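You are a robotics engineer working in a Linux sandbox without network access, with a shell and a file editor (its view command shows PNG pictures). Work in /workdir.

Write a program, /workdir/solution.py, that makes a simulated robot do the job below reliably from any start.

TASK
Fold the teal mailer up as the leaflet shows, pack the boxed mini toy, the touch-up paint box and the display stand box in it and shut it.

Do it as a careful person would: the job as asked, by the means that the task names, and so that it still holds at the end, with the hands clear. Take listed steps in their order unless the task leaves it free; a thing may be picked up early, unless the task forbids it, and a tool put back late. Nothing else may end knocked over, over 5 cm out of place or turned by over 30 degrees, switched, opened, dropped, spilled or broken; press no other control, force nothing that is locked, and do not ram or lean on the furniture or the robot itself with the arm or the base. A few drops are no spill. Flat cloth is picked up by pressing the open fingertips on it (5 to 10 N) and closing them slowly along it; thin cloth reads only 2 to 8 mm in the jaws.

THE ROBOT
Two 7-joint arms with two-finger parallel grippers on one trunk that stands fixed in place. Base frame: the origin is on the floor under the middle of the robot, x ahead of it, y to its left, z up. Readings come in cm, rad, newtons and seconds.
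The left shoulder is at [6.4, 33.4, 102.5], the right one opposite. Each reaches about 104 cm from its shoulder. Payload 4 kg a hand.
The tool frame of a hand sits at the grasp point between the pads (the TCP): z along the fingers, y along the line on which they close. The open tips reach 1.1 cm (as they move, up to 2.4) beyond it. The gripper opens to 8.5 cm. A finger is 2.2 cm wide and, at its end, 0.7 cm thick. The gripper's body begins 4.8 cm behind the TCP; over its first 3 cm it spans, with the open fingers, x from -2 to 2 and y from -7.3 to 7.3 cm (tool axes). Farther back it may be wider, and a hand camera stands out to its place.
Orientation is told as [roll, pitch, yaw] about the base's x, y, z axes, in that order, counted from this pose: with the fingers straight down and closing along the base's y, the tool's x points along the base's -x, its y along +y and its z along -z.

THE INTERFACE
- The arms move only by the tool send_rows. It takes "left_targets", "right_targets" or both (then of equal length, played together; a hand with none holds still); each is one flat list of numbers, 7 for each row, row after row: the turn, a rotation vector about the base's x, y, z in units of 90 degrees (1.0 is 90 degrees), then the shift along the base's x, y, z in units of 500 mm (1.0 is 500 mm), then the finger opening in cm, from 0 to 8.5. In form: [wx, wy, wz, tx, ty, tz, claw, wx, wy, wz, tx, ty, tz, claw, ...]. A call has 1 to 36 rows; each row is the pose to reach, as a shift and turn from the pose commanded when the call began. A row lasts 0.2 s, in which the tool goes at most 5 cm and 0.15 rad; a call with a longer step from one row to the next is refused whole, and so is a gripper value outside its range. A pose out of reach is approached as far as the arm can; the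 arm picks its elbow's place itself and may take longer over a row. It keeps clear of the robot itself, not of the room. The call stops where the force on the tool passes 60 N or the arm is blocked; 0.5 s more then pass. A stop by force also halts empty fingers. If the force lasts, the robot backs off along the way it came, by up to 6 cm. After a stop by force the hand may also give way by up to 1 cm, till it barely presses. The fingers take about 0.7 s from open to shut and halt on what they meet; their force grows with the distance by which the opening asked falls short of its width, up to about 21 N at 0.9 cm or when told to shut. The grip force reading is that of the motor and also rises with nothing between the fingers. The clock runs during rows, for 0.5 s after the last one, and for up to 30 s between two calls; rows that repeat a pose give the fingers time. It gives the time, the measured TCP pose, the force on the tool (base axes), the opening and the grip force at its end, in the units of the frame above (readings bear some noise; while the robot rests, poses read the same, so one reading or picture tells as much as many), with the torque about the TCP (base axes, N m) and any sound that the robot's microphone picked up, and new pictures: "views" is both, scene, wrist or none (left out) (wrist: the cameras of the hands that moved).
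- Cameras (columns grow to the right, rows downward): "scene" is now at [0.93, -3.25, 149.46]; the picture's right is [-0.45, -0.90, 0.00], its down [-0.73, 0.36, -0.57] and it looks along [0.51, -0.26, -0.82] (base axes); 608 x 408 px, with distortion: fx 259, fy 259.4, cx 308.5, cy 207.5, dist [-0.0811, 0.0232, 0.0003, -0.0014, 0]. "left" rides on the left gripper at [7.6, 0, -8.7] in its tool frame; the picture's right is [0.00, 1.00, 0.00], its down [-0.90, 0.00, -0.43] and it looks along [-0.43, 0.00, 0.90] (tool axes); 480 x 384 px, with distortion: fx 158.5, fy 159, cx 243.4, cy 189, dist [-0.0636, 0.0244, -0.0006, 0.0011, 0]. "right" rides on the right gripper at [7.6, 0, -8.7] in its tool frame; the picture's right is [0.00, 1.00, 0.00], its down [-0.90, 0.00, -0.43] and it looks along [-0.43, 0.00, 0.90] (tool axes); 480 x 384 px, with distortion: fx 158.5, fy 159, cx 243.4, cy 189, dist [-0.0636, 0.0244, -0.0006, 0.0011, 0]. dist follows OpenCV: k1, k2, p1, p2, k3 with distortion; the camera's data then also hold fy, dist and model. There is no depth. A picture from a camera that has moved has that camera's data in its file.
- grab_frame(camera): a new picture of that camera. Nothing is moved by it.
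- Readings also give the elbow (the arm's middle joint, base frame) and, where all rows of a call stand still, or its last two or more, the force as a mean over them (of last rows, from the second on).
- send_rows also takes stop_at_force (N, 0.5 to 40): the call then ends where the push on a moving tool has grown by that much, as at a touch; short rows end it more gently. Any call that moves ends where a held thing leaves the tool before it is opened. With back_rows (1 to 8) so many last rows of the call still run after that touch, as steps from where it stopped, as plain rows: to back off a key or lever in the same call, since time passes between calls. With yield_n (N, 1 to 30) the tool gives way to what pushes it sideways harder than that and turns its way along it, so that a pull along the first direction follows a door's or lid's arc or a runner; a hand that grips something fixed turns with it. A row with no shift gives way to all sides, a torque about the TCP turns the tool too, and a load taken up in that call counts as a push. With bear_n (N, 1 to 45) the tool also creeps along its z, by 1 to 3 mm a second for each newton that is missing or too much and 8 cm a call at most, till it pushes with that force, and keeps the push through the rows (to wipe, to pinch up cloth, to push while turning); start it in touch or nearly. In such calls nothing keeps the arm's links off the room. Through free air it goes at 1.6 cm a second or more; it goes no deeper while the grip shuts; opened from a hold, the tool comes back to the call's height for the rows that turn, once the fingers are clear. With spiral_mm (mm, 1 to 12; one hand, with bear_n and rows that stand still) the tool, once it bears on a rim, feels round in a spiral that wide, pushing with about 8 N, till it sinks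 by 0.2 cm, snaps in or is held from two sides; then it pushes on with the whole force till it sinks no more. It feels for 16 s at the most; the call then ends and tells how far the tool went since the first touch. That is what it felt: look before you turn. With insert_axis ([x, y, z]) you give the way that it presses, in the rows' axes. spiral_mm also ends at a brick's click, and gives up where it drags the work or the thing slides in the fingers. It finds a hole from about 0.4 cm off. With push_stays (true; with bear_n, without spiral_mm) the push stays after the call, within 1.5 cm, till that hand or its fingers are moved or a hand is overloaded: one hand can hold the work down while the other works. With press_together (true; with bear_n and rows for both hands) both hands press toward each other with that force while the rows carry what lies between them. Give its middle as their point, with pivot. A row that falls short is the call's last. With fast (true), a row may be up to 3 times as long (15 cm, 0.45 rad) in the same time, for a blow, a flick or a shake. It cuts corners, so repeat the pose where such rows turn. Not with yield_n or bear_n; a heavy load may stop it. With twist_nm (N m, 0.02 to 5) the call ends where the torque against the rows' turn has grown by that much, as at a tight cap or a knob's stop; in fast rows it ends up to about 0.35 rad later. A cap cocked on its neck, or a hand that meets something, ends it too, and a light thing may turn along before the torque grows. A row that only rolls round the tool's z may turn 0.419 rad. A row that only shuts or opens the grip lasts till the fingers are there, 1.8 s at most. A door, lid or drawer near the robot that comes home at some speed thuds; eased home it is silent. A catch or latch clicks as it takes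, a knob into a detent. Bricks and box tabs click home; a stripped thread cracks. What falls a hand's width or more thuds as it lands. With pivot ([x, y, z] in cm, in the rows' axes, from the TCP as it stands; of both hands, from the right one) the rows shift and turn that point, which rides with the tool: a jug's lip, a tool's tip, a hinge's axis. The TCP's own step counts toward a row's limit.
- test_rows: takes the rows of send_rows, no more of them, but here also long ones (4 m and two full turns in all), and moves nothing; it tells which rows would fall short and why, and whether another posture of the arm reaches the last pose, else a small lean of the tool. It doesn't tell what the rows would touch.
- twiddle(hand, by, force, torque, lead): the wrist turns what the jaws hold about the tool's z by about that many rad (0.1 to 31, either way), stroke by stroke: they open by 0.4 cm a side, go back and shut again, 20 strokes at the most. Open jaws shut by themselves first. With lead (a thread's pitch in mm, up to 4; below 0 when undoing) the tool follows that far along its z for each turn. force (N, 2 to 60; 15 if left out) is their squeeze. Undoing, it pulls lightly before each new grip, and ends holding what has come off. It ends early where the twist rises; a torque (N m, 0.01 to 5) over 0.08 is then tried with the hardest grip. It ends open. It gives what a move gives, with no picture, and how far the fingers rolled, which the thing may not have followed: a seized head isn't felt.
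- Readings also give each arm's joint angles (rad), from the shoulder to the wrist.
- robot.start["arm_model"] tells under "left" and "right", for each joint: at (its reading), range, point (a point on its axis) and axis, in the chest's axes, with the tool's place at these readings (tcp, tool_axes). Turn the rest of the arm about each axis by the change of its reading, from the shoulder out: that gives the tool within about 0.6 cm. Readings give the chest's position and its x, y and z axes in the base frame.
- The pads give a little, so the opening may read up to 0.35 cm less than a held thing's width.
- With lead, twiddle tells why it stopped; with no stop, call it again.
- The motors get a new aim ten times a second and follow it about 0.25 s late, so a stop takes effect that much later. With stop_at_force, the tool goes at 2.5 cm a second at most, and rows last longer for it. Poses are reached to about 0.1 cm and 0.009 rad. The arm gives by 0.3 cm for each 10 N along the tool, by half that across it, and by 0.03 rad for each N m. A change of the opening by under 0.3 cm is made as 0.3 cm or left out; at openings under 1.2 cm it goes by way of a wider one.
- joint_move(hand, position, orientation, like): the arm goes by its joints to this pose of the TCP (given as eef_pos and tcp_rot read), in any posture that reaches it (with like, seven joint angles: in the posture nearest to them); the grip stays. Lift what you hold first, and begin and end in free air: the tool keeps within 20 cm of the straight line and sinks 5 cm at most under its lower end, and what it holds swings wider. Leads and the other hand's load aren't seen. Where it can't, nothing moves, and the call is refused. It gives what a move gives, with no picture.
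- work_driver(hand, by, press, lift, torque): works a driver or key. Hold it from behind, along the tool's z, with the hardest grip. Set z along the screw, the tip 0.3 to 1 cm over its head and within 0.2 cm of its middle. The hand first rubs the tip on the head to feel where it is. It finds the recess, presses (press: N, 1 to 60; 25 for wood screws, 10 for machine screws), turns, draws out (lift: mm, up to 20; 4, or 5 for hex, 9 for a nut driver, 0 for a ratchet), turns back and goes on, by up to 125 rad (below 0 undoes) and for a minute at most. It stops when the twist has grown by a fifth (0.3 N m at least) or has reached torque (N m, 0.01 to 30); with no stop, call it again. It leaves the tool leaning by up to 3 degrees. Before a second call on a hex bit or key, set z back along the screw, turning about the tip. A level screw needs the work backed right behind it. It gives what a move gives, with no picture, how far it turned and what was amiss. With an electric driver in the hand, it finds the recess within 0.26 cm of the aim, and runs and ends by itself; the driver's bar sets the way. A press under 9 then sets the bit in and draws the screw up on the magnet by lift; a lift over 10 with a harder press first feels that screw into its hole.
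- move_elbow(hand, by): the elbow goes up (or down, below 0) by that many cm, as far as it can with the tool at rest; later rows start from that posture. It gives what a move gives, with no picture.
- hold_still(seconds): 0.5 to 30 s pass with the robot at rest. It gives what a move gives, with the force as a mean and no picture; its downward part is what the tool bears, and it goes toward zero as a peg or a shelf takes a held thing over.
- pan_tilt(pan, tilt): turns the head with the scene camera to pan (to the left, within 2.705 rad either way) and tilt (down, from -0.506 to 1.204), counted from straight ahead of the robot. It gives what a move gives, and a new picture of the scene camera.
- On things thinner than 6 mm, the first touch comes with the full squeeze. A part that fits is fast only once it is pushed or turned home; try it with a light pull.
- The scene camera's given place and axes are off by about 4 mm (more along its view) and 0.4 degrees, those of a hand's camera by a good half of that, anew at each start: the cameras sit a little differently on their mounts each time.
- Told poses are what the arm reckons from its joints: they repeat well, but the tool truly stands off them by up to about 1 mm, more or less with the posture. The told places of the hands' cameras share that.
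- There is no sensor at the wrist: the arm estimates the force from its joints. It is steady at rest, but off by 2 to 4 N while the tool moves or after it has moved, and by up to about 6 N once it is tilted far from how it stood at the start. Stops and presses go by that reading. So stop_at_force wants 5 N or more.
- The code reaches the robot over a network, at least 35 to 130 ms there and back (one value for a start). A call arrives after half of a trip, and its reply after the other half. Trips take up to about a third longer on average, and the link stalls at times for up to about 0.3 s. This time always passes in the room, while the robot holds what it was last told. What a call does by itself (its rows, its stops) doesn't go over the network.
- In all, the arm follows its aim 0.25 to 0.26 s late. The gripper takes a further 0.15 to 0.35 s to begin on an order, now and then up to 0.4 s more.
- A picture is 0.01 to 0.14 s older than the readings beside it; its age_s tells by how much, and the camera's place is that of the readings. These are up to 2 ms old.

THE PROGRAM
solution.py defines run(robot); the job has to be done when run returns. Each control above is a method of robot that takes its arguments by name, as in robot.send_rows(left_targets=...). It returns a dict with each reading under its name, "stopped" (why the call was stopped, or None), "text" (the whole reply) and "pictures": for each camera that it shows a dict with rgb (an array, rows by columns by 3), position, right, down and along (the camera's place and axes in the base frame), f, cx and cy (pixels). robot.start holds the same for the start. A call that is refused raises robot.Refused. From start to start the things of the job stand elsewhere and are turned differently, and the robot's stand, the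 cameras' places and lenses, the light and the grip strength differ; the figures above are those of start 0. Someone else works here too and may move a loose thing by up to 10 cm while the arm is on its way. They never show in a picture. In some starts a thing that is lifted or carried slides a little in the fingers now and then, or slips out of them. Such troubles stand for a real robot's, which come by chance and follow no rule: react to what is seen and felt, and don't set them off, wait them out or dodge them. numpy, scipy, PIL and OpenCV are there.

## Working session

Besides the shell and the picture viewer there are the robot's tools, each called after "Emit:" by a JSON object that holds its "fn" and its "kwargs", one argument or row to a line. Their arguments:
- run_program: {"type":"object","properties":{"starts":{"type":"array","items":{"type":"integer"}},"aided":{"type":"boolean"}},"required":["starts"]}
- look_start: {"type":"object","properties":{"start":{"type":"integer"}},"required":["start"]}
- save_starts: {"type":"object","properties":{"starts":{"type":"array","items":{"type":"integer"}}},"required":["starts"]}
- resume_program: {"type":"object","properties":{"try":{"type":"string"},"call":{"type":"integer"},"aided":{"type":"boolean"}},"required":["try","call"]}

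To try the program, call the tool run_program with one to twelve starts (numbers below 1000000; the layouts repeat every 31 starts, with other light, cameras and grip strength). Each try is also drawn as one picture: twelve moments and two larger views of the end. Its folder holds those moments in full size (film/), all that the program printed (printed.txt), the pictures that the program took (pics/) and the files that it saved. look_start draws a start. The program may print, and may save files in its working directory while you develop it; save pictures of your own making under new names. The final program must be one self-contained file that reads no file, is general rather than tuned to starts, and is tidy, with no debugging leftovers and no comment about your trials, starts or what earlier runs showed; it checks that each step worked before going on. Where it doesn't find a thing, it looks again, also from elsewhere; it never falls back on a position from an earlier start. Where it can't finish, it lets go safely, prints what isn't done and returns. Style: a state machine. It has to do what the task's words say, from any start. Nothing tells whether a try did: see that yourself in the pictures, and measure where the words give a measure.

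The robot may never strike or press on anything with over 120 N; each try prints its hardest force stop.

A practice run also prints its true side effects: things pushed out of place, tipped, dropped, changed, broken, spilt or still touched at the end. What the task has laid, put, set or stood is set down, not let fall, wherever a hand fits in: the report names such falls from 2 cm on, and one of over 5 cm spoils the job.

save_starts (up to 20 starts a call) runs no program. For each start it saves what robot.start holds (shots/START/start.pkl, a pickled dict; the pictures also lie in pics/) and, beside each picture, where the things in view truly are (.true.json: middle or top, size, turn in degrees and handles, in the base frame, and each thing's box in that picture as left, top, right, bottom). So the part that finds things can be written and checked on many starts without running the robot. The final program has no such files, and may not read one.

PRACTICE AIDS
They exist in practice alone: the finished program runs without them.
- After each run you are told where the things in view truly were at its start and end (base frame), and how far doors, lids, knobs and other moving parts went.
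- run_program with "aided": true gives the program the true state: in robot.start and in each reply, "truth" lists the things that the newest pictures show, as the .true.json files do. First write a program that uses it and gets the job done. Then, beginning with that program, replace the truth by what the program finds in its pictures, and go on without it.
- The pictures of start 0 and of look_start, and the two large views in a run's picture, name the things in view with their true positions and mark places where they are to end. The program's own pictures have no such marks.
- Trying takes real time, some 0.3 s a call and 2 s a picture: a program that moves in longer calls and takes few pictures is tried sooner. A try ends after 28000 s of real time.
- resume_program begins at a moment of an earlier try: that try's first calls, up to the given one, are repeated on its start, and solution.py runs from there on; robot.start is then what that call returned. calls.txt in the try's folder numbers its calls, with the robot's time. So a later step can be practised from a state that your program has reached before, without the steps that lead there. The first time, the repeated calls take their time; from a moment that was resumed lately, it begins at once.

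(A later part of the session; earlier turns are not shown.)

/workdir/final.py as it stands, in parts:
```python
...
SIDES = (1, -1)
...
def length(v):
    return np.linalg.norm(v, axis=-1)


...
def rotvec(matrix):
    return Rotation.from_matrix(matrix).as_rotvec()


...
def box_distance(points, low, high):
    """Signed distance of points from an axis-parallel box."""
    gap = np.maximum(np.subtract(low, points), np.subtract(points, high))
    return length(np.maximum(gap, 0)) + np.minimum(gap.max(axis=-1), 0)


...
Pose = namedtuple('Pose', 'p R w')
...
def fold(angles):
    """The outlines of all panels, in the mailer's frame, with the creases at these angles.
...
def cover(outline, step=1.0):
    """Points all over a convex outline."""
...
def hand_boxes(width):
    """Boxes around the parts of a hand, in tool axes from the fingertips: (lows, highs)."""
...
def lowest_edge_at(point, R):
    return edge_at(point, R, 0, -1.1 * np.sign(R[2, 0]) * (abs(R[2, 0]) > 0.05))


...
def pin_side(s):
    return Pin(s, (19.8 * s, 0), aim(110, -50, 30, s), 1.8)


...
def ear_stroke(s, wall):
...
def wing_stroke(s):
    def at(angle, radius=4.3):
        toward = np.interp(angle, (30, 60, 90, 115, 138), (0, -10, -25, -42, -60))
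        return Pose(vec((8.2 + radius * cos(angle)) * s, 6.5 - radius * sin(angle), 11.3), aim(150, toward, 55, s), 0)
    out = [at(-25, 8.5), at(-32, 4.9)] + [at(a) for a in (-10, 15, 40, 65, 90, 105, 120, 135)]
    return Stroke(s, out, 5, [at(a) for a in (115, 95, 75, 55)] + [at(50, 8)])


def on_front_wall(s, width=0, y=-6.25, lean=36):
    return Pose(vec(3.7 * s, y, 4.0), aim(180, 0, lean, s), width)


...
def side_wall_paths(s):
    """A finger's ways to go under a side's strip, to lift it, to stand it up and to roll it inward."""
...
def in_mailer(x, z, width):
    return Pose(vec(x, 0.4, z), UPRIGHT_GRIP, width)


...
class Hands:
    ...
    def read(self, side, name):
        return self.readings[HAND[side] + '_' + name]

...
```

```bash
cd /workdir
cat > clr.py <<'E'
import glob,numpy as np
np.set_printoptions(suppress=True,linewidth=200,precision=1)
for f in sorted(glob.glob('src/[a-d]_*.py')): exec(compile(open(f).read(),f,'exec'))
NAMES=['tip','tip','fin','fin','lnk','lnk','lnk2','lnk2','knuck','body','block','cam','neck','arm']
def dense(poses,step=.5):
    out=[poses[0]]
    for a,b in zip(poses,poses[1:]):
        sp=rotvec(b.R@a.R.T);n=1+int(max(length(b.p-a.p),12*length(sp))/step)
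        out+=[Pose(a.p+t*(b.p-a.p),Rotation.from_rotvec(t*sp).as_matrix()@a.R,a.w+t*(b.w-a.w)) for t in np.arange(1,n+1)/n]
    return out
def clouds(angles,skip=()): return {k:cover(o,.35) for k,o in fold(angles).items() if k not in skip}
def clear(poses,C,first=0):
    res={}
    for p in dense(poses):
        lo,hi=hand_boxes(p.w)
        for k,P in C.items():
            L=(P-p.p)@p.R
            if length(L+(0,0,12)).min()>20: continue
            d=box_distance(L[:,None],lo[first:],hi[first:]).min(0)-.125;i=d.argmin()
            if d[i]<res.get(k,(9,))[0]: res[k]=(d[i],NAMES[i+first],p.p)
    return res
def show(t,res,n=3): print(t,'; '.join('%s %.1f %s@%s'%(k,*v) for k,v in sorted(res.items(),key=lambda e:e[1][0])[:n]))
if __name__=='__main__':
  for bw in(76,83,92):
    A={'front':75,'back':bw};st=ear_stroke(1,'back')
    show(f'back ear {bw}',clear(st.out+st.back,clouds(A,[('back ear',1)])))
  for fw in(62,75,85):
    A={'front':fw,'back':85,('back ear',1):85};st=ear_stroke(1,'front')
    show(f'front ear {fw}',clear(st.out+st.back,clouds(A,[('front ear',1)])))
  for bw in(80,86,90):
    A={'front':90,'back':bw,**{(e,s):85 for e in('back ear','front ear') for s in SIDES}}
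    show(f'roll {bw}',clear(sum(side_wall_paths(1),[])[:-3],clouds(A,[(k,1) for k in('outer','top','inner')])))
    show(f'hold {bw}',clear([on_front_wall(1)],clouds(A,['front'])))
    show(f'pin side {bw}',clear([lowest_edge_at((19.8,0,.3),pin_side(1).R)],clouds(A,[(k,1) for k in('outer','top','inner')])))
  W={'front':90,'back':89,**{(k,s):90 for s in SIDES for k in('front ear','back ear','outer','top','inner')}}
  st=wing_stroke(1);show('wing',clear(st.out+st.back,clouds(W,[('wing',1)])))
  show('wing2',clear(st.out+st.back,clouds({**W,('wing',-1):83},[('wing',1)])))
  show('hold w/ wings',clear([on_front_wall(1)],clouds({**W,('wing',1):83},['front'])))
  for x,w in((2.2,4.3),(0,4.6),(-1.6,0),(2,0)): show(f'pack {x} {w}',clear([in_mailer(x,z,w) for z in(8,1.1)],clouds(W,['base'])))
E
python3 clr.py
```

```text
back ear 76 ('wing', 1) 0.7 cam@[12.3  9.6  2.9]; ('front ear', 1) 1.4 knuck@[8.6 2.3 2.8]; ('outer', 1) 1.6 tip@[13.1  4.9  2.8]
back ear 83 ('wing', 1) 0.6 cam@[12.5  7.7  2.8]; back 1.3 lnk@[6.  3.5 2.8]; ('front ear', 1) 1.4 knuck@[8.6 2.3 2.8]
back ear 92 ('wing', 1) -0.3 cam@[6.  3.5 2.8]; lid 0.1 cam@[6.  3.5 2.8]; back 0.5 lnk@[6.  3.5 2.8]
front ear 62 ('back ear', 1) 1.3 lnk@[ 8.6 -2.5  2.8]; front 2.1 lnk@[ 6.  -3.7  2.8]; ('outer', 1) 2.5 tip@[13.4 -5.9  2.8]
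front ear 75 front 0.7 lnk@[ 6.  -3.7  2.8]; ('back ear', 1) 1.3 lnk@[ 8.6 -2.5  2.8]; ('outer', 1) 2.5 tip@[13.4 -5.9  2.8]
front ear 85 front 0.1 lnk@[ 6.  -3.7  2.8]; ('back ear', 1) 1.3 lnk@[ 8.6 -2.5  2.8]; ('outer', 1) 2.5 tip@[13.4 -5.9  2.8]
roll 80 ('front ear', 1) 0.9 tip@[ 8.  -0.   2.7]; ('back ear', 1) 1.0 tip@[ 8.  -0.   2.7]; base 1.9 tip@[ 8.  -0.   2.7]
hold 80 ('front ear', 1) 0.9 lnk@[ 3.7 -6.2  4. ]; base 3.1 tip@[ 3.7 -6.2  4. ]; ('back ear', 1) 3.2 knuck@[ 3.7 -6.2  4. ]
pin side 80 ('wing', 1) 6.2 cam@[19.5  0.9  0.8]; ('front ear', 1) 6.8 knuck@[19.5  0.9  0.8]; front 7.4 knuck@[19.5  0.9  0.8]
roll 86 ('front ear', 1) 0.9 tip@[ 8.  -0.   2.7]; ('back ear', 1) 1.0 tip@[ 8.  -0.   2.7]; base 1.9 tip@[ 8.  -0.   2.7]
hold 86 ('front ear', 1) 0.9 lnk@[ 3.7 -6.2  4. ]; base 3.1 tip@[ 3.7 -6.2  4. ]; ('back ear', 1) 3.1 lnk2@[ 3.7 -6.2  4. ]
pin side 86 ('wing', 1) 5.3 cam@[19.5  0.9  0.8]; ('front ear', 1) 6.8 knuck@[19.5  0.9  0.8]; front 7.4 knuck@[19.5  0.9  0.8]
roll 90 ('front ear', 1) 0.9 tip@[ 8.  -0.   2.7]; ('back ear', 1) 1.0 tip@[ 8.  -0.   2.7]; ('wing', 1) 1.0 cam@[ 7.7 -0.   3.6]
hold 90 ('front ear', 1) 0.9 lnk@[ 3.7 -6.2  4. ]; base 3.1 tip@[ 3.7 -6.2  4. ]; ('back ear', 1) 3.2 lnk2@[ 3.7 -6.2  4. ]
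pin side 90 ('wing', 1) 4.8 cam@[19.5  0.9  0.8]; ('front ear', 1) 6.8 knuck@[19.5  0.9  0.8]; front 7.4 knuck@[19.5  0.9  0.8]
wing lid 2.1 tip@[ 5.2  3.5 11.3]; flap 3.4 lnk2@[ 5.2  3.5 11.3]; ('top', 1) 3.7 tip@[ 8.6  2.3 11.3]
wing2 lid 2.1 tip@[ 5.2  3.5 11.3]; flap 3.4 lnk2@[ 5.2  3.5 11.3]; ('top', 1) 3.7 tip@[ 8.6  2.3 11.3]
hold w/ wings ('top', 1) 0.4 lnk@[ 3.7 -6.2  4. ]; ('inner', 1) 0.4 lnk@[ 3.7 -6.2  4. ]; ('wing', 1) 0.8 knuck@[ 3.7 -6.2  4. ]
pack 2.2 4.3 ('top', 1) 0.4 knuck@[2.2 0.4 1.1]; ('inner', 1) 0.4 knuck@[2.2 0.4 1.1]; ('outer', 1) 0.4 knuck@[2.2 0.4 1.1]
pack 0 4.6 lid 0.8 cam@[0.  0.4 1.1]; flap 0.9 cam@[0.  0.4 5.5]; ('top', 1) 1.6 knuck@[0.  0.4 1.1]
pack -1.6 0 ('top', -1) 0.8 knuck@[-1.6  0.4  1.1]; lid 0.8 cam@[-1.6  0.4  1.1]; ('inner', -1) 0.8 knuck@[-1.6  0.4  1.1]
pack 2 0 ('top', 1) 0.5 knuck@[2.  0.4 1.1]; ('inner', 1) 0.5 knuck@[2.  0.4 1.1]; lid 0.8 cam@[2.  0.4 1.1]
```

```bash
cd /workdir && wc -l src/*.py && cat src/a_geom.py
```

```text
  294 src/a_geom.py
  268 src/b_vision.py
  226 src/c_moves.py
  186 src/d_plan.py
  157 src/e_hands.py
  563 src/f_job.py
 1694 total
"""Fold the teal mailer as its leaflet shows, pack the three small boxes in it and shut it.

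Lengths are in cm and angles in degrees. The mailer's frame has its origin on the table under the
middle of the base, x to the right and y toward the lid. A side is +1 (right) or -1 (left) and
names both a side of the mailer and the hand that works there.
"""
from collections import Counter, namedtuple
from contextlib import suppress
from itertools import product

import cv2
import numpy as np
from scipy.optimize import minimize
from scipy.spatial.transform import Rotation

TABLE_Z = 74.0
SIDES = (1, -1)
HAND = {1: 'right', -1: 'left'}
ITEMS = {'boxed mini toy': (4.2, 7.5, 2.6),
         'touch-up paint box': (3.6, 7.0, 1.8),
         'display stand box': (3.6, 5.0, 1.6)}


class Trouble(Exception):
    """A step did not go as it should."""


# ---------------------------------------------------------------- geometry

def vec(*values):
    return np.array(values if len(values) > 1 else values[0], float)


def cos(angle):
    return np.cos(np.radians(angle))


def sin(angle):
    return np.sin(np.radians(angle))


def wrap(angle):
    return (angle + 180) % 360 - 180


def bearing(v):
    return np.degrees(np.arctan2(v[1], v[0]))


def length(v):
    return np.linalg.norm(v, axis=-1)


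def turn(axis, angle):
    """Rotation matrix about a unit axis."""
    x, y, z = axis
    k = np.array([[0, -z, y], [z, 0, -x], [-y, x, 0]])
    return np.eye(3) + sin(angle) * k + (1 - cos(angle)) * k @ k


def rx(angle):
    return turn((1, 0, 0), angle)


def ry(angle):
    return turn((0, 1, 0), angle)


def rz(angle):
    return turn((0, 0, 1), angle)


def rotvec(matrix):
    return Rotation.from_matrix(matrix).as_rotvec()


def box_corners(low, high):
    return vec(list(product(*zip(low, high))))


def box_distance(points, low, high):
    """Signed distance of points from an axis-parallel box."""
    gap = np.maximum(np.subtract(low, points), np.subtract(points, high))
    return length(np.maximum(gap, 0)) + np.minimum(gap.max(axis=-1), 0)


# A hand's pose: the point between its fingertips, its axes and its opening.
Pose = namedtuple('Pose', 'p R w')


class Frame:
    """A place and heading on the table top."""

    def __init__(self, x, y, yaw):
        self.x, self.y, self.yaw = x, y, yaw
        self.origin = vec(x, y, TABLE_Z)
        self.R = rz(yaw)

    def to_base(self, points):
        return np.asarray(points, float) @ self.R.T + self.origin

    def from_base(self, points):
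        return (np.asarray(points, float) - self.origin) @ self.R

    def place(self, pose):
        return Pose(self.to_base(pose.p), self.R @ pose.R, pose.w)

    def moved(self, dx, dy, dyaw=0):
        return Frame(*self.to_base((dx, dy, 0))[:2], self.yaw + dyaw)

    def toward(self, other, share):
        x, y, _ = self.origin + share * (other.origin - self.origin)
        return Frame(x, y, self.yaw + share * wrap(other.yaw - self.yaw))

    def apart(self, other, radius=10):
        """How far a point at this radius goes from one frame to the other, at most."""
        return length(self.origin - other.origin) + radius * np.radians(abs(wrap(self.yaw - other.yaw)))


# ---------------------------------------------------------------- the mailer

def rectangle(x0, x1, y0, y1):
    return [(x0, y0), (x1, y0), (x1, y1), (x0, y1)]


def cut_blank():
    """For each panel: its parent, a point of its crease, the way it points from there, its outline."""
    flap = [(7.7, 24.3), (7.7, 28.5), (7.2, 29.5), (6.2, 29.9)]
    wing = [(8.2, 12.5), (9.9, 13.1), (11.5, 14.4), (12.8, 16.1), (13.6, 17.9), (13.6, 21.6), (8.2, 23.5)]
    ear = [(9, 6.45), (14.7, 6.45), (14.7, 10.75), (12, 12.25), (9, 12.25)]
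    panels = {'base': (None, None, None, rectangle(-9.3, 9.3, -6.15, 6.15)),
              'front': ('base', (0, -6.15), (0, -1), rectangle(-9, 9, -12.4, -6.15)),
              'back': ('base', (0, 6.15), (0, 1), rectangle(-9, 9, 6.15, 12.4)),
              'lid': ('back', (0, 12.4), (0, 1), rectangle(-8.2, 8.2, 12.4, 24.3)),
              'flap': ('lid', (0, 24.3), (0, 1), flap + [(-x, y) for x, y in flap[::-1]])}
    for s in SIDES:
        for name, parent, x, outline in (
                ('front ear', 'front', 9, [(x, -y) for x, y in ear]),
                ('back ear', 'back', 9, ear),
                ('outer', 'base', 9.3, rectangle(9.3, 15.65, -6.15, 6.15)),
                ('top', ('outer', s), 15.65, rectangle(15.65, 16.3, -5.9, 5.9)),
                ('inner', ('top', s), 16.3, [(16.3, -5.8), (22.52, -5.6), (22.52, 5.6), (16.3, 5.8)]),
                ('wing', 'lid', 8.2, wing)):
            panels[name, s] = (parent, (s * x, 0), (s, 0), vec(outline) * (s, 1))
    return {name: (*panel[:3], np.c_[panel[3], np.full(len(panel[3]), HALF_CARD)])
            for name, panel in panels.items()}


HALF_CARD = 0.125
PANELS = cut_blank()


def fold(angles):
    """The outlines of all panels, in the mailer's frame, with the creases at these angles.
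    With 'rocked', the blank lies on its back wall and lid, and its base stands off the table."""
    rock, back = rx(-angles.get('back', 0) * angles.get('rocked', 0)), vec(0, 6.15, HALF_CARD)
    placed, outlines = {None: (rock, back - rock @ back)}, {}
    for name, (parent, hinge, way, outline) in PANELS.items():
        R, t = placed[parent]
        if angles.get(name):
            point, bend = vec(*hinge, HALF_CARD), turn((way[1], -way[0], 0), angles[name])
            R, t = R @ bend, t + R @ (point - bend @ point)
        placed[name] = R, t
        outlines[name] = outline @ R.T + t
    return outlines


def cover(outline, step=1.0):
    """Points all over a convex outline."""
    middle, points = outline.mean(axis=0), []
    rings = int(length(outline - middle).max() / step / 1.5) + 1
    for ring in np.arange(1, rings + 1) / rings:
        corners = middle + ring * (outline - middle)
        for a, b in zip(corners, np.roll(corners, -1, axis=0)):
            points.append(np.linspace(a, b, int(length(b - a) / step) + 1, endpoint=False))
    return np.vstack(points + [middle])


def item_corners(size):
    return box_corners((-size[0] / 2, -size[1] / 2, 0), (size[0] / 2, size[1] / 2, size[2]))


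# ---------------------------------------------------------------- the robot's body

READING_AXES = np.diag([-1.0, 1.0, -1.0])
FINGERS_DOWN = np.diag([1.0, -1.0, -1.0])
WRIST_BEHIND_TCP = 31.0
REACH = (25.5, 72.5)
EASY_POSTURE = vec(-0.5, 0.6, -0.7, 1.8, -0.3, 0.9, 1.0)


def tip_length(width):
    """How far the fingertips stand out beyond the TCP."""
    return np.sqrt(5.715 ** 2 - (min(width, 8.5) / 2 - 0.51) ** 2) - 3.215


def tool_axes(roll_pitch_yaw):
    return Rotation.from_euler('xyz', roll_pitch_yaw).as_matrix() @ READING_AXES


def aim(camera, toward=0, lean=0, side=1):
    """Fingers down with the camera on that bearing, then the wrist leant over toward a bearing.
    For side -1 it is the mirror image."""
    if side < 0:
        camera, toward = 180 - camera, 180 - toward
    return turn((-sin(toward), cos(toward), 0), lean) @ rz(camera) @ FINGERS_DOWN


def unaim(R):
    """The camera's bearing and the lean, as a level vector, of a hand's axes."""
    toward, lean = bearing(-R[:, 2]), np.degrees(np.arccos(np.clip(-R[2, 2], -1, 1)))
    return bearing(turn((-sin(toward), cos(toward), 0), -lean) @ R[:, 0]), lean * vec(cos(toward), sin(toward))


def wrist_of(pose):
    return pose.p - pose.R[:, 2] * (WRIST_BEHIND_TCP + tip_length(pose.w))


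def hand_boxes(width):
    """Boxes around the parts of a hand, in tool axes from the fingertips: (lows, highs)."""
    half, parts = width / 2, []
    for x, y0, y1, u0, u1 in ((1.1, half, half + 0.7, 0, 0.7), (1.1, half, half + 1.3, 0.7, 4),
                              (2, half, min(7.3, half + 3.3), 4, 5.6),
                              (2, 0.6 * half, np.clip(half + 3.3, 4.9, 7.3), 5.6, 7.2)):
        parts += [(-x, x, y0, y1, u0, u1), (-x, x, -y1, -y0, u0, u1)]
    knuckle = 6.3 + min(1, half / 3)
    parts += [(-2, 2, -knuckle, knuckle, 7.2, 11), (-3.75, 3.75, -4.2, 4.2, 9, 15), (-6, -3, -2.5, 2.5, 10, 15),
              (3, 9.5, -2.3, 2.3, 10, 14), (0, 8, -4.5, 4.5, 15, 19.5), (-4.5, 4.5, -4.5, 4.5, 15, 35)]
    x0, x1, y0, y1, u0, u1 = vec(parts).T
    return np.c_[x0, y0, -u1], np.c_[x1, y1, -u0]


BOX_GRID = vec(list(product((0, 0.5, 1), (0, 0.5, 1), (0, 0.25, 0.5, 0.75, 1))))


def hand_points(pose):
    """Points on each box of a hand: boxes by points by 3."""
    low, high = hand_boxes(pose.w)
    return (low[:, None] + BOX_GRID * (high - low)[:, None]) @ pose.R.T + pose.p


def hand_gap(pose, points):
    local = (points - pose.p) @ pose.R
    local = local[length(local + (0, 0, 15)) < 28]
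    return box_distance(local[:, None], *hand_boxes(pose.w)).min() if len(local) else 10.0


class Arm:
    """Kinematics of one arm, in the base frame."""

    def __init__(self, start, hand):
        model, chest = start['arm_model'][hand], vec(start['chest position'])
        self.zero = vec(model['at'])
        self.low, self.high = vec(model['range']).T
        self.points = vec(model['point']) + chest
        self.axes = vec(model['axis']) / length(vec(model['axis']))[:, None]
        self.tcp = vec(model['tcp']) + chest
        self.R = tool_axes(start[hand + '_tcp_rot'])
        self.shoulder = self.points[1]

    def forward(self, joints):
        """The TCP, the tool's axes, and each joint's place and axis."""
        R, t, places, axes = np.eye(3), np.zeros(3), [], []
        for point, axis, angle in zip(self.points, self.axes, np.degrees(joints - self.zero)):
            places.append(R @ point + t)
            axes.append(R @ axis)
            step = turn(axis, angle)
            R, t = R @ step, t + R @ (point - step @ point)
        return R @ self.tcp + t, R @ self.R, vec(places), vec(axes)

    def inverse(self, pose, joints):
        """Joint angles for a pose, going on from the given ones, and the error that is left."""
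        goal, joints = pose.p - pose.R[:, 2] * tip_length(pose.w), vec(joints)
        for attempt in range(25):
            tcp, R, places, axes = self.forward(joints)
            error = np.r_[(goal - tcp) / 30, rotvec(pose.R @ R.T)]
            if attempt and np.abs(error).max() < 2e-3:
                break
            jacobian = np.vstack([np.cross(axes, tcp - places).T / 30, axes.T])
            ease = 0.1 * (EASY_POSTURE - joints) * (0, 0, 1, 0, 0.5, 0, 0.2) * (attempt < 3)
            step = ease + jacobian.T @ np.linalg.solve(jacobian @ jacobian.T + 2e-3 * np.eye(6), error - jacobian @ ease)
            joints += step / max(1, np.abs(step).max() / 0.4)
            joints[1::2] = np.clip(joints[1::2], self.low[1::2], self.high[1::2])
        return joints, np.abs(error).max()

    def links(self, joints, count=10):
        """Points along the upper arm and the forearm."""
        places = self.forward(vec(joints))[2]
        return np.vstack([np.linspace(places[1], places[3], count), np.linspace(places[3], places[5], count)])

    def margin(self, wrists):
        """How far these places of the wrist lie inside the arm's reach."""
        distance = length(wrists - self.shoulder)
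        return np.minimum(distance - REACH[0], REACH[1] - distance)
```

```bash
cd /workdir && cat src/c_moves.py
```

```text
# ---------------------------------------------------------------- the moves, in the mailer's frame
# Folded card springs back by over a third, so each crease is bent well past square and held there.

# A finger's way round a crease, the seconds that it stays, and its way back.
Stroke = namedtuple('Stroke', 'side out seconds back')
# A fingertip that pins the card to the table; depth is how far it is sent into the table.
Pin = namedtuple('Pin', 'side point R depth')

UPRIGHT_GRIP = aim(90, -90, 22)
LID_HINGE = vec(0, 6.275, 6.375)
LID_LENGTH = 11.9


def edge_at(point, R, width=0, across=0, along=0):
    """The pose that puts an edge of the fingertips, so far off in the tool's x and y, at a point."""
    return Pose(vec(point) - R[:, 0] * across - R[:, 1] * along, R, width)


def lowest_edge_at(point, R):
    return edge_at(point, R, 0, -1.1 * np.sign(R[2, 0]) * (abs(R[2, 0]) > 0.05))


def raised(pose, height):
    return pose._replace(p=pose.p + (0, 0, height))


def pin_for_drag(s):
    return Pin(s, (4 * s, 3.5), aim(180, 0, 35, s), 0.6)


def pin_back_wall(s):
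    return Pin(s, (4 * s, 10.2), aim(90, 0, 35, s), 1.8)


def pin_base(s):
    return Pin(s, (5 * s, 3.5), aim(180, 0, 40, s), 1.7)


def pin_side(s):
    return Pin(s, (19.8 * s, 0), aim(110, -50, 30, s), 1.8)


def swing_stroke(s):
    """Gets under the overhanging front edge and swings the base up, which breaks the back crease."""
    R = aim(90, -90, 25)

    def at(angle, radius=17):
        return edge_at((5 * s, 6.15 - radius * cos(angle), 0.13 + radius * sin(angle)), R, across=1.1)
    out = [edge_at((5 * s, -14, -2.8), R, across=1.1), at(-9.5, 17.6), at(-3, 17.4), at(5, 17.3)]
    return Stroke(s, out + [at(a) for a in (15, 30, 45, 60, 68)], 4, [at(a) for a in (60, 45, 30, 15)] + [at(15, 22)])


def front_stroke(s):
    R = aim(90, -90, 25)

    def at(angle, radius=5, x=7):
        y, z = -6.15 - radius * cos(angle) - 0.13 * sin(angle), 0.13 + radius * sin(angle) - 0.13 * cos(angle)
        return edge_at((x * s, y, z), R, across=1.1)
    out = [edge_at((5 * s, -14, -2.8), R, across=1.1), at(-29, 5.9, 5), at(-10, 5.3, 5), at(5, 5.2, 5),
           at(20, 5.1, 5), at(45, 5, 5.5), at(70, 5, 6.5)] + [at(a) for a in (90, 115, 130, 145)]
    return Stroke(s, out, 7, [at(a) for a in (125, 105, 85, 65)] + [at(60, 9)])


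def behind_wing(s, angle, radius=14):
    point = (11.7 * s, 6.15 + radius * cos(angle) + 0.9 * sin(angle), radius * sin(angle) - 0.2 * cos(angle))
    return edge_at(point, aim(180, 0, 28, s), across=1.1)


def back_stroke(s, start, most=155):
    """Raises the back wall by the lid's wing, slides down onto the wall itself and bends it over."""
    def on_wall(angle, x, radius):
        point = (x * s, 6.85 + radius * cos(angle) + 0.13 * sin(angle), radius * sin(angle) - 0.13 * cos(angle))
        return edge_at(point, aim(180, 25, 25, s), across=-1.1)
    out = [behind_wing(s, start - 8, 17.5)] + [behind_wing(s, a) for a in np.linspace(start - 8, 118, 8)]
    out += [on_wall(128, 11, 13), on_wall(136, 7.5, 11), on_wall(142, 5, 8), on_wall(146, 4, 5.5), on_wall(most, 4, 5.5)]
    back = [on_wall(146, 4, 5.5), on_wall(138, 5, 8), on_wall(130, 7.5, 11), on_wall(122, 11, 13)]
    return Stroke(s, out, 7, back + [behind_wing(s, a) for a in (110, 95, 80, 70)] + [behind_wing(s, 70, 18)])


def nudge_stroke(s, start):
    """Sets the back wall square again after its ears have pushed it out."""
    out = [behind_wing(s, start - 10, 18), behind_wing(s, start - 10), behind_wing(s, 85), behind_wing(s, 94)]
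    return Stroke(s, out, 2, [behind_wing(s, 72), behind_wing(s, 72, 18)])


def ear_stroke(s, wall):
    end, hinge, R = (1, 6.45, aim(143, -30, 47, s)) if wall == 'back' else (-1, 6.7, aim(180, 0, 5, s))

    def at(angle, radius=4.2, axes=R):
        return Pose(vec((9 + radius * cos(angle)) * s, (hinge - radius * sin(angle)) * end, 2.8), axes, 0)
    if wall == 'back':
        out = [Pose(vec(x * s, y, z), aim(150, -10, 47, s), 0) for x, y, z in ((15, 11, 3.4), (12.2, 11, 2.9), (12.6, 7.2, 2.8))]
        out.append(at(20, 4.4, aim(147, -15, 47, s)))
    else:
        out = [at(-40, 5.6), at(-27, 5.3), at(0, 4.7), at(20, 4.4)]
    return Stroke(s, out + [at(a) for a in (45, 70, 95, 115, 135)], 5, [at(a) for a in (115, 95, 70, 45)] + [at(30, 7)])


def wing_stroke(s):
    def at(angle, radius=4.3):
        toward = np.interp(angle, (30, 60, 90, 115, 138), (0, -10, -25, -42, -60))
        return Pose(vec((8.2 + radius * cos(angle)) * s, 6.5 - radius * sin(angle), 11.3), aim(150, toward, 55, s), 0)
    out = [at(-25, 8.5), at(-32, 4.9)] + [at(a) for a in (-10, 15, 40, 65, 90, 105, 120, 135)]
    return Stroke(s, out, 5, [at(a) for a in (115, 95, 75, 55)] + [at(50, 8)])


def on_front_wall(s, width=0, y=-6.25, lean=36):
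    return Pose(vec(3.7 * s, y, 4.0), aim(180, 0, lean, s), width)


def tipped(s, angle, pivot):
    """The grip on the front wall, with the blank tipped about a line on that hand's side."""
    pose, R, line = on_front_wall(s), ry(angle * s), vec(pivot * s, 0, 0)
    return Pose(line + R @ (pose.p - line), R @ pose.R, 0)


def side_wall_paths(s):
    """A finger's ways to go under a side's strip, to lift it, to stand it up and to roll it inward."""
    def finger(x, z, width=0, outward=10, forward=22):
        return edge_at((x * s, 0, z), ry(outward * s) @ aim(90, -90, forward), width, along=-s * width / 2)

    def lifting(angle, outward, forward, radius=11.4):
        return finger(9.3 + radius * cos(angle) + 0.9 * sin(angle), radius * sin(angle) - 0.6 * cos(angle), 0, outward, forward)

    def rolling(angle):
        x = 9 + 4.8 * cos(angle) + (0.825 if angle < 180 else 0.125) * sin(angle)
        width = np.clip(9.5 - x + min(1.3, (270 - angle) / 40), 0.9, 6.6)
        return finger(x, 6.4 + 4.8 * sin(angle) - 0.15 * cos(angle), width)
    return ([finger(26, 2, 0, 40, 0), finger(21.3, 1.8, 0, 40, 0)],
            [lifting(15, 40, 0, 11.8), lifting(25, 40, 0, 11.6)],
            [lifting(*a) for a in ((35, 40, 4), (45, 40, 8), (60, 33, 14), (75, 22, 19), (92, 10, 22))],
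            [rolling(a) for a in range(105, 256, 15)] + [on_side_wall(s, 1.5)])


def on_side_wall(s, width, rock=0):
    return Pose(vec(8.98 * s, 0, 2), ry(rock * s) @ UPRIGHT_GRIP, width)


def over_side_wall(s, z):
    return lowest_edge_at((8.95 * s, 0, z), UPRIGHT_GRIP)


def on_side_top(s, z):
    """One fingertip on top of a side wall, clear of the lid."""
    R = aim(90, 0, 40, s)
    return edge_at((9.15 * s, -2, z), R, 3, along=1.5 * np.sign(R[2, 1]))


def on_lid(lid, distance):
    return LID_HINGE + distance * vec(0, -sin(lid), cos(lid))


def on_flap(lid, flap, distance):
    return on_lid(lid, LID_LENGTH) + distance * vec(0, -sin(lid + flap), cos(lid + flap))


def flap_grip(s, lid, flap, width=0, distance=2.6):
    return Pose(on_flap(lid, flap, distance) + (3.5 * s, 0, 0), rx(lid + flap) @ aim(180, 0, 30, s), width)


def flap_path(s):
    return [flap_grip(s, -flap / 12, flap) for flap in np.linspace(0, 92, 7)]


def tuck_paths(s):
    """One finger bends the flap in and the other brings the lid down, till the flap is behind the
    front wall; then the second finger alone presses the lid home."""
    def both(lid, flap, lean=0, width=None):
        front = on_flap(lid, flap, 3.2) + HALF_CARD * vec(0, cos(lid + flap), sin(lid + flap))
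        across, normal = vec(0, cos(lean), sin(lean)), vec(0, cos(lid), sin(lid))
        width = width or ((LID_HINGE - front) @ normal + HALF_CARD) / (across @ normal)
        return Pose(front + across * width / 2 + (3 * s, 0, 0), rx(lean) @ aim(180, 0, 0, s), width)

    def rear(lid, distance):
        point = on_lid(lid, distance) + HALF_CARD * vec(0, cos(lid), sin(lid)) + (3 * s, 0, 0)
        return Pose(point - 4 * vec(0, cos(10), sin(10)), rx(10) @ aim(180, 0, 0, s), 8)
    start = both(0, 45, width=6)
    bend = [raised(start, 3), both(0, 55, width=6), both(0, 80, width=5), both(0, 100, width=4)]
    lower = [both(lid, 110) for lid in (5, 15, 25, 35, 45)] + [both(55, 110, 3), both(62, 110, 9)]
    enter = [both(67, 108, 13), both(71, 106, 16)]
    return bend + lower, enter, [rear(72, 6.5), rear(78, 7), rear(84, 7.5), rear(90, 8), rear(92, 8)]


def in_mailer(x, z, width):
    return Pose(vec(x, 0.4, z), UPRIGHT_GRIP, width)


def poses_of(*parts):
    """(side, pose) for all poses of strokes, pins and (side, poses) pairs."""
    poses = []
    for part in parts:
        if isinstance(part, Stroke):
            poses += [(part.side, pose) for pose in part.out + part.back]
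        elif isinstance(part, Pin):
            poses.append((part.side, lowest_edge_at((*part.point, 0), part.R)))
        else:
            poses += [(part[0], pose) for pose in part[1]]
    return poses


def front_work(s):
    return poses_of(swing_stroke(s), front_stroke(s), pin_back_wall(-s), pin_base(-s))


def back_work(s):
    return poses_of(back_stroke(s, 25), pin_side(-s))


def wall_work(_=None):
    return [pose for s in SIDES for pose in poses_of(
        ear_stroke(s, 'back'), ear_stroke(s, 'front'), pin_side(s), (s, [on_front_wall(s)]),
        (s, sum(side_wall_paths(s), [])))]


def wing_work(s):
    return poses_of(wing_stroke(s), (-s, [on_front_wall(-s)]))


def flap_work(s):
    return poses_of((s, flap_path(s) + [flap_grip(s, 0, 0, 5, 8)]), (-s, [on_front_wall(-s)]))


def tuck_work(s):
    return poses_of((s, sum(tuck_paths(s), [])), (-s, [on_side_top(-s, 6)]))
```

```bash
cd /workdir && cat src/e_hands.py
```

```text
# ---------------------------------------------------------------- driving the arms

class Hands:
    """Moves the two hands through poses in the base frame and keeps their readings."""

    def __init__(self, robot):
        self.robot, self.readings, self.clicks = robot, dict(robot.start), 0
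        self.arms = {s: Arm(robot.start, HAND[s]) for s in SIDES}
        self.sent = {s: self.measured(s, min(8.5, self.read(s, 'gripper_width'))) for s in SIDES}

    def read(self, side, name):
        return self.readings[HAND[side] + '_' + name]

    def measured(self, side, width):
        R = tool_axes(self.read(side, 'tcp_rot'))
        return Pose(vec(self.read(side, 'eef_pos')) + R[:, 2] * tip_length(width), R, width)

    def take_in(self, reply):
        self.readings.update(reply)
        self.clicks += sum(line.count('click') for line in reply['text'].splitlines() if line.startswith('heard'))

    def wait(self, seconds):
        self.take_in(self.robot.hold_still(seconds=seconds))

    def rows(self, paths, step):
        """The paths cut into rows, with the hands passing their n-th poses together."""
        rows = {s: [self.sent[s]] for s in paths}
        for goals in zip(*paths.values()):
            legs = [(rows[s][-1], goal, rotvec(goal.R @ rows[s][-1].R.T)) for s, goal in zip(paths, goals)]
            count = 1 + int(max(max(length(b.p - a.p) / step, length(spin) / min(0.12, 0.04 + step / 20),
                                    abs(b.w - a.w) / 2) for a, b, spin in legs))
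            for s, (a, b, spin) in zip(paths, legs):
                rows[s] += [Pose(a.p + share * (b.p - a.p), Rotation.from_rotvec(share * spin).as_matrix() @ a.R,
                                 a.w + share * (b.w - a.w)) for share in np.arange(1, count + 1) / count]
        return {s: poses[1:] for s, poses in rows.items()}

    def row(self, side, pose):
        start = self.sent[side]
        shift = pose.p - pose.R[:, 2] * tip_length(pose.w) - start.p + start.R[:, 2] * tip_length(start.w)
        return np.r_[rotvec(pose.R @ start.R.T) / (np.pi / 2), shift / 50, np.clip(pose.w, 0, 8.5)]

    def move(self, paths, step=3.5, touch=None):
        """Plays {side: poses}. With 'touch' it ends at that force and tells so; any other stop is trouble."""
        rows = self.rows(paths, step)
        options = {'stop_at_force': touch} if touch else {}
        for first in range(0, len(rows[next(iter(rows))]), 36):
            batch = {s: poses[first:first + 36] for s, poses in rows.items()}
            targets = {HAND[s] + '_targets': np.concatenate([self.row(s, pose) for pose in poses]).tolist()
                       for s, poses in batch.items()}
            self.take_in(self.robot.send_rows(**targets, **options))
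            self.sent.update({s: poses[-1] for s, poses in batch.items()})
            stopped = self.readings['stopped']
            if stopped and touch and length(self.force(next(iter(rows)))) < 40 and 'left the' not in stopped:
                self.resync(rows)
                return True
            if stopped:
                self.resync(SIDES if 'limit' in stopped else rows)
                raise Trouble(stopped)
            if any(self.lag(s) > 0.7 + length(self.force(s)) / 11 for s in rows):
                self.resync(rows)
                raise Trouble('a hand fell short of its goal')
        return False

    def force(self, side):
        return vec(self.read(side, 'contact_force'))

    def lag(self, side):
        sent, now = self.sent[side], self.measured(side, self.sent[side].w)
        return length(sent.p - now.p) + 3 * length(rotvec(sent.R @ now.R.T))

    def resync(self, sides):
        for s in sides:
            self.sent[s] = self.measured(s, self.sent[s].w)

    def grip(self, side, width):
        """Sets the opening with the fingertips in place, and returns the opening reached."""
        self.move({side: [self.sent[side]._replace(w=width)] * 5})
        return self.read(side, 'gripper_width')

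    def solids(self):
        """Boxes, by their corners, around both hands and arms."""
        boxes = []
        for s in SIDES:
            hand = self.measured(s, self.read(s, 'gripper_width'))
            boxes += [box_corners(low - 0.6, high + 0.6) @ hand.R.T + hand.p for low, high in zip(*hand_boxes(hand.w))]
            boxes += [box_corners(p - 5.5, p + 5.5) for p in self.arms[s].links(self.read(s, 'joint angles'))]
        return boxes

    def routes(self, side, goal, detours):
        """Ways up, across and down to a goal, the lowest and straightest first."""
        start = self.sent[side]
        (heading, lean), (end_heading, end_lean) = unaim(start.R), unaim(goal.R)
        spin = wrap(end_heading - heading)
        spin = min((spin, spin - np.copysign(360, spin)), key=lambda way: self.strain(side, goal, way) + abs(way) / 400)
        least = max(min(start.p[2], goal.p[2]), TABLE_Z + 3.5)
        heights = [least] + [TABLE_Z + z for z in (9, 14, 20, 27, 33) if TABLE_Z + z > least + 1]
        for height, via, haste in product(heights, [[]] + [[point] for point in detours], (1, 0.4, 2.5)):
            corners = vec([(*start.p[:2], max(start.p[2], height))] + [(*point[:2], height) for point in via]
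                          + [(*goal.p[:2], max(goal.p[2], height))])
            gone = np.r_[0, np.cumsum(length(np.diff(corners, axis=0)) + 0.01)]
            route = []
            for share in np.linspace(0, 1, 2 + int(max(gone[-1] / 4, abs(spin) / 18, length(end_lean - lean) / 12))):
                turned = share if haste == 1 else np.interp(share, (0, 1 / (1 + haste), 1), (0, haste / (1 + haste), 1))
                tilt = lean + turned * (end_lean - lean)
                point = vec([np.interp(share * gone[-1], gone, column) for column in corners.T])
                route.append(Pose(point, aim(heading + turned * spin, bearing(tilt), length(tilt)),
                                  goal.w if route else start.w))
            yield route + [goal]

    def strain(self, side, goal, spin):
        """How far the wrist's joints would pass their limits, if the camera swung by this much on the way."""
        start, arm, joints, worst = self.sent[side], self.arms[side], self.read(side, 'joint angles'), 0
        (heading, lean), end_lean = unaim(start.R), unaim(goal.R)[1]
        for share in np.linspace(0, 1, 3 + int(abs(spin) / 40))[1:]:
            tilt = lean + share * (end_lean - lean)
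            R = aim(heading + share * spin, bearing(tilt), length(tilt))
            joints = arm.inverse(Pose(start.p + share * (goal.p - start.p), R, goal.w), joints)[0]
            worst = max(0, abs(joints[6]) - 2.7, abs(joints[4]) - 2.7)
        return 3 * worst

    def other_arm_gap(self, side, pose):
        other, links = self.sent[-side], self.arms[-side].links(self.read(-side, 'joint angles'))
        return min(hand_gap(pose, hand_points(other).reshape(-1, 3)), hand_gap(pose, links) - 5.5)

    def plan(self, side, goal, scenery, table, detours, room):
        """The first route that keeps this room from the scenery, the leaflet and the other arm, or else the
        one that comes nearest to it: (shortfall, route)."""
        links = self.arms[-side].links(self.read(-side, 'joint angles'))
        scenery = np.vstack([scenery, hand_points(self.sent[-side]).reshape(-1, 3)])

        def gap(pose):
            return min(hand_gap(pose, scenery), hand_gap(pose, links) - 5.5, table.gap(hand_points(pose)).min())

        ends, best = [(pose, gap(pose)) for pose in (self.sent[side], goal)], (np.inf, None)
        for route in self.routes(side, goal, detours):
            shortfall = 0
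            for pose in self.rows({side: route}, 3)[side]:
                wanted = min([room] + [clear + 0.25 * length(pose.p - end.p) - 0.3 for end, clear in ends])
                shortfall = max(shortfall, wanted - gap(pose), -1 - self.arms[side].margin(wrist_of(pose)))
                if shortfall > best[0] - 0.1:
                    break
            else:
                best = shortfall, route
                if not shortfall:
                    break
        return best

    def unwind(self, side):
        """Brings an arm whose shoulder has swung round back to an easy posture, with the hand where it is."""
        joints = self.read(side, 'joint angles')
        if joints[1] < 0 or np.abs(joints[:5]).max() > 2.6:
            place = {'position': self.read(side, 'eef_pos'), 'orientation': self.read(side, 'tcp_rot')}
            with suppress(self.robot.Refused):
                self.take_in(self.robot.joint_move(hand=HAND[side], like=EASY_POSTURE.tolist(), **place))
                self.resync([side])
```

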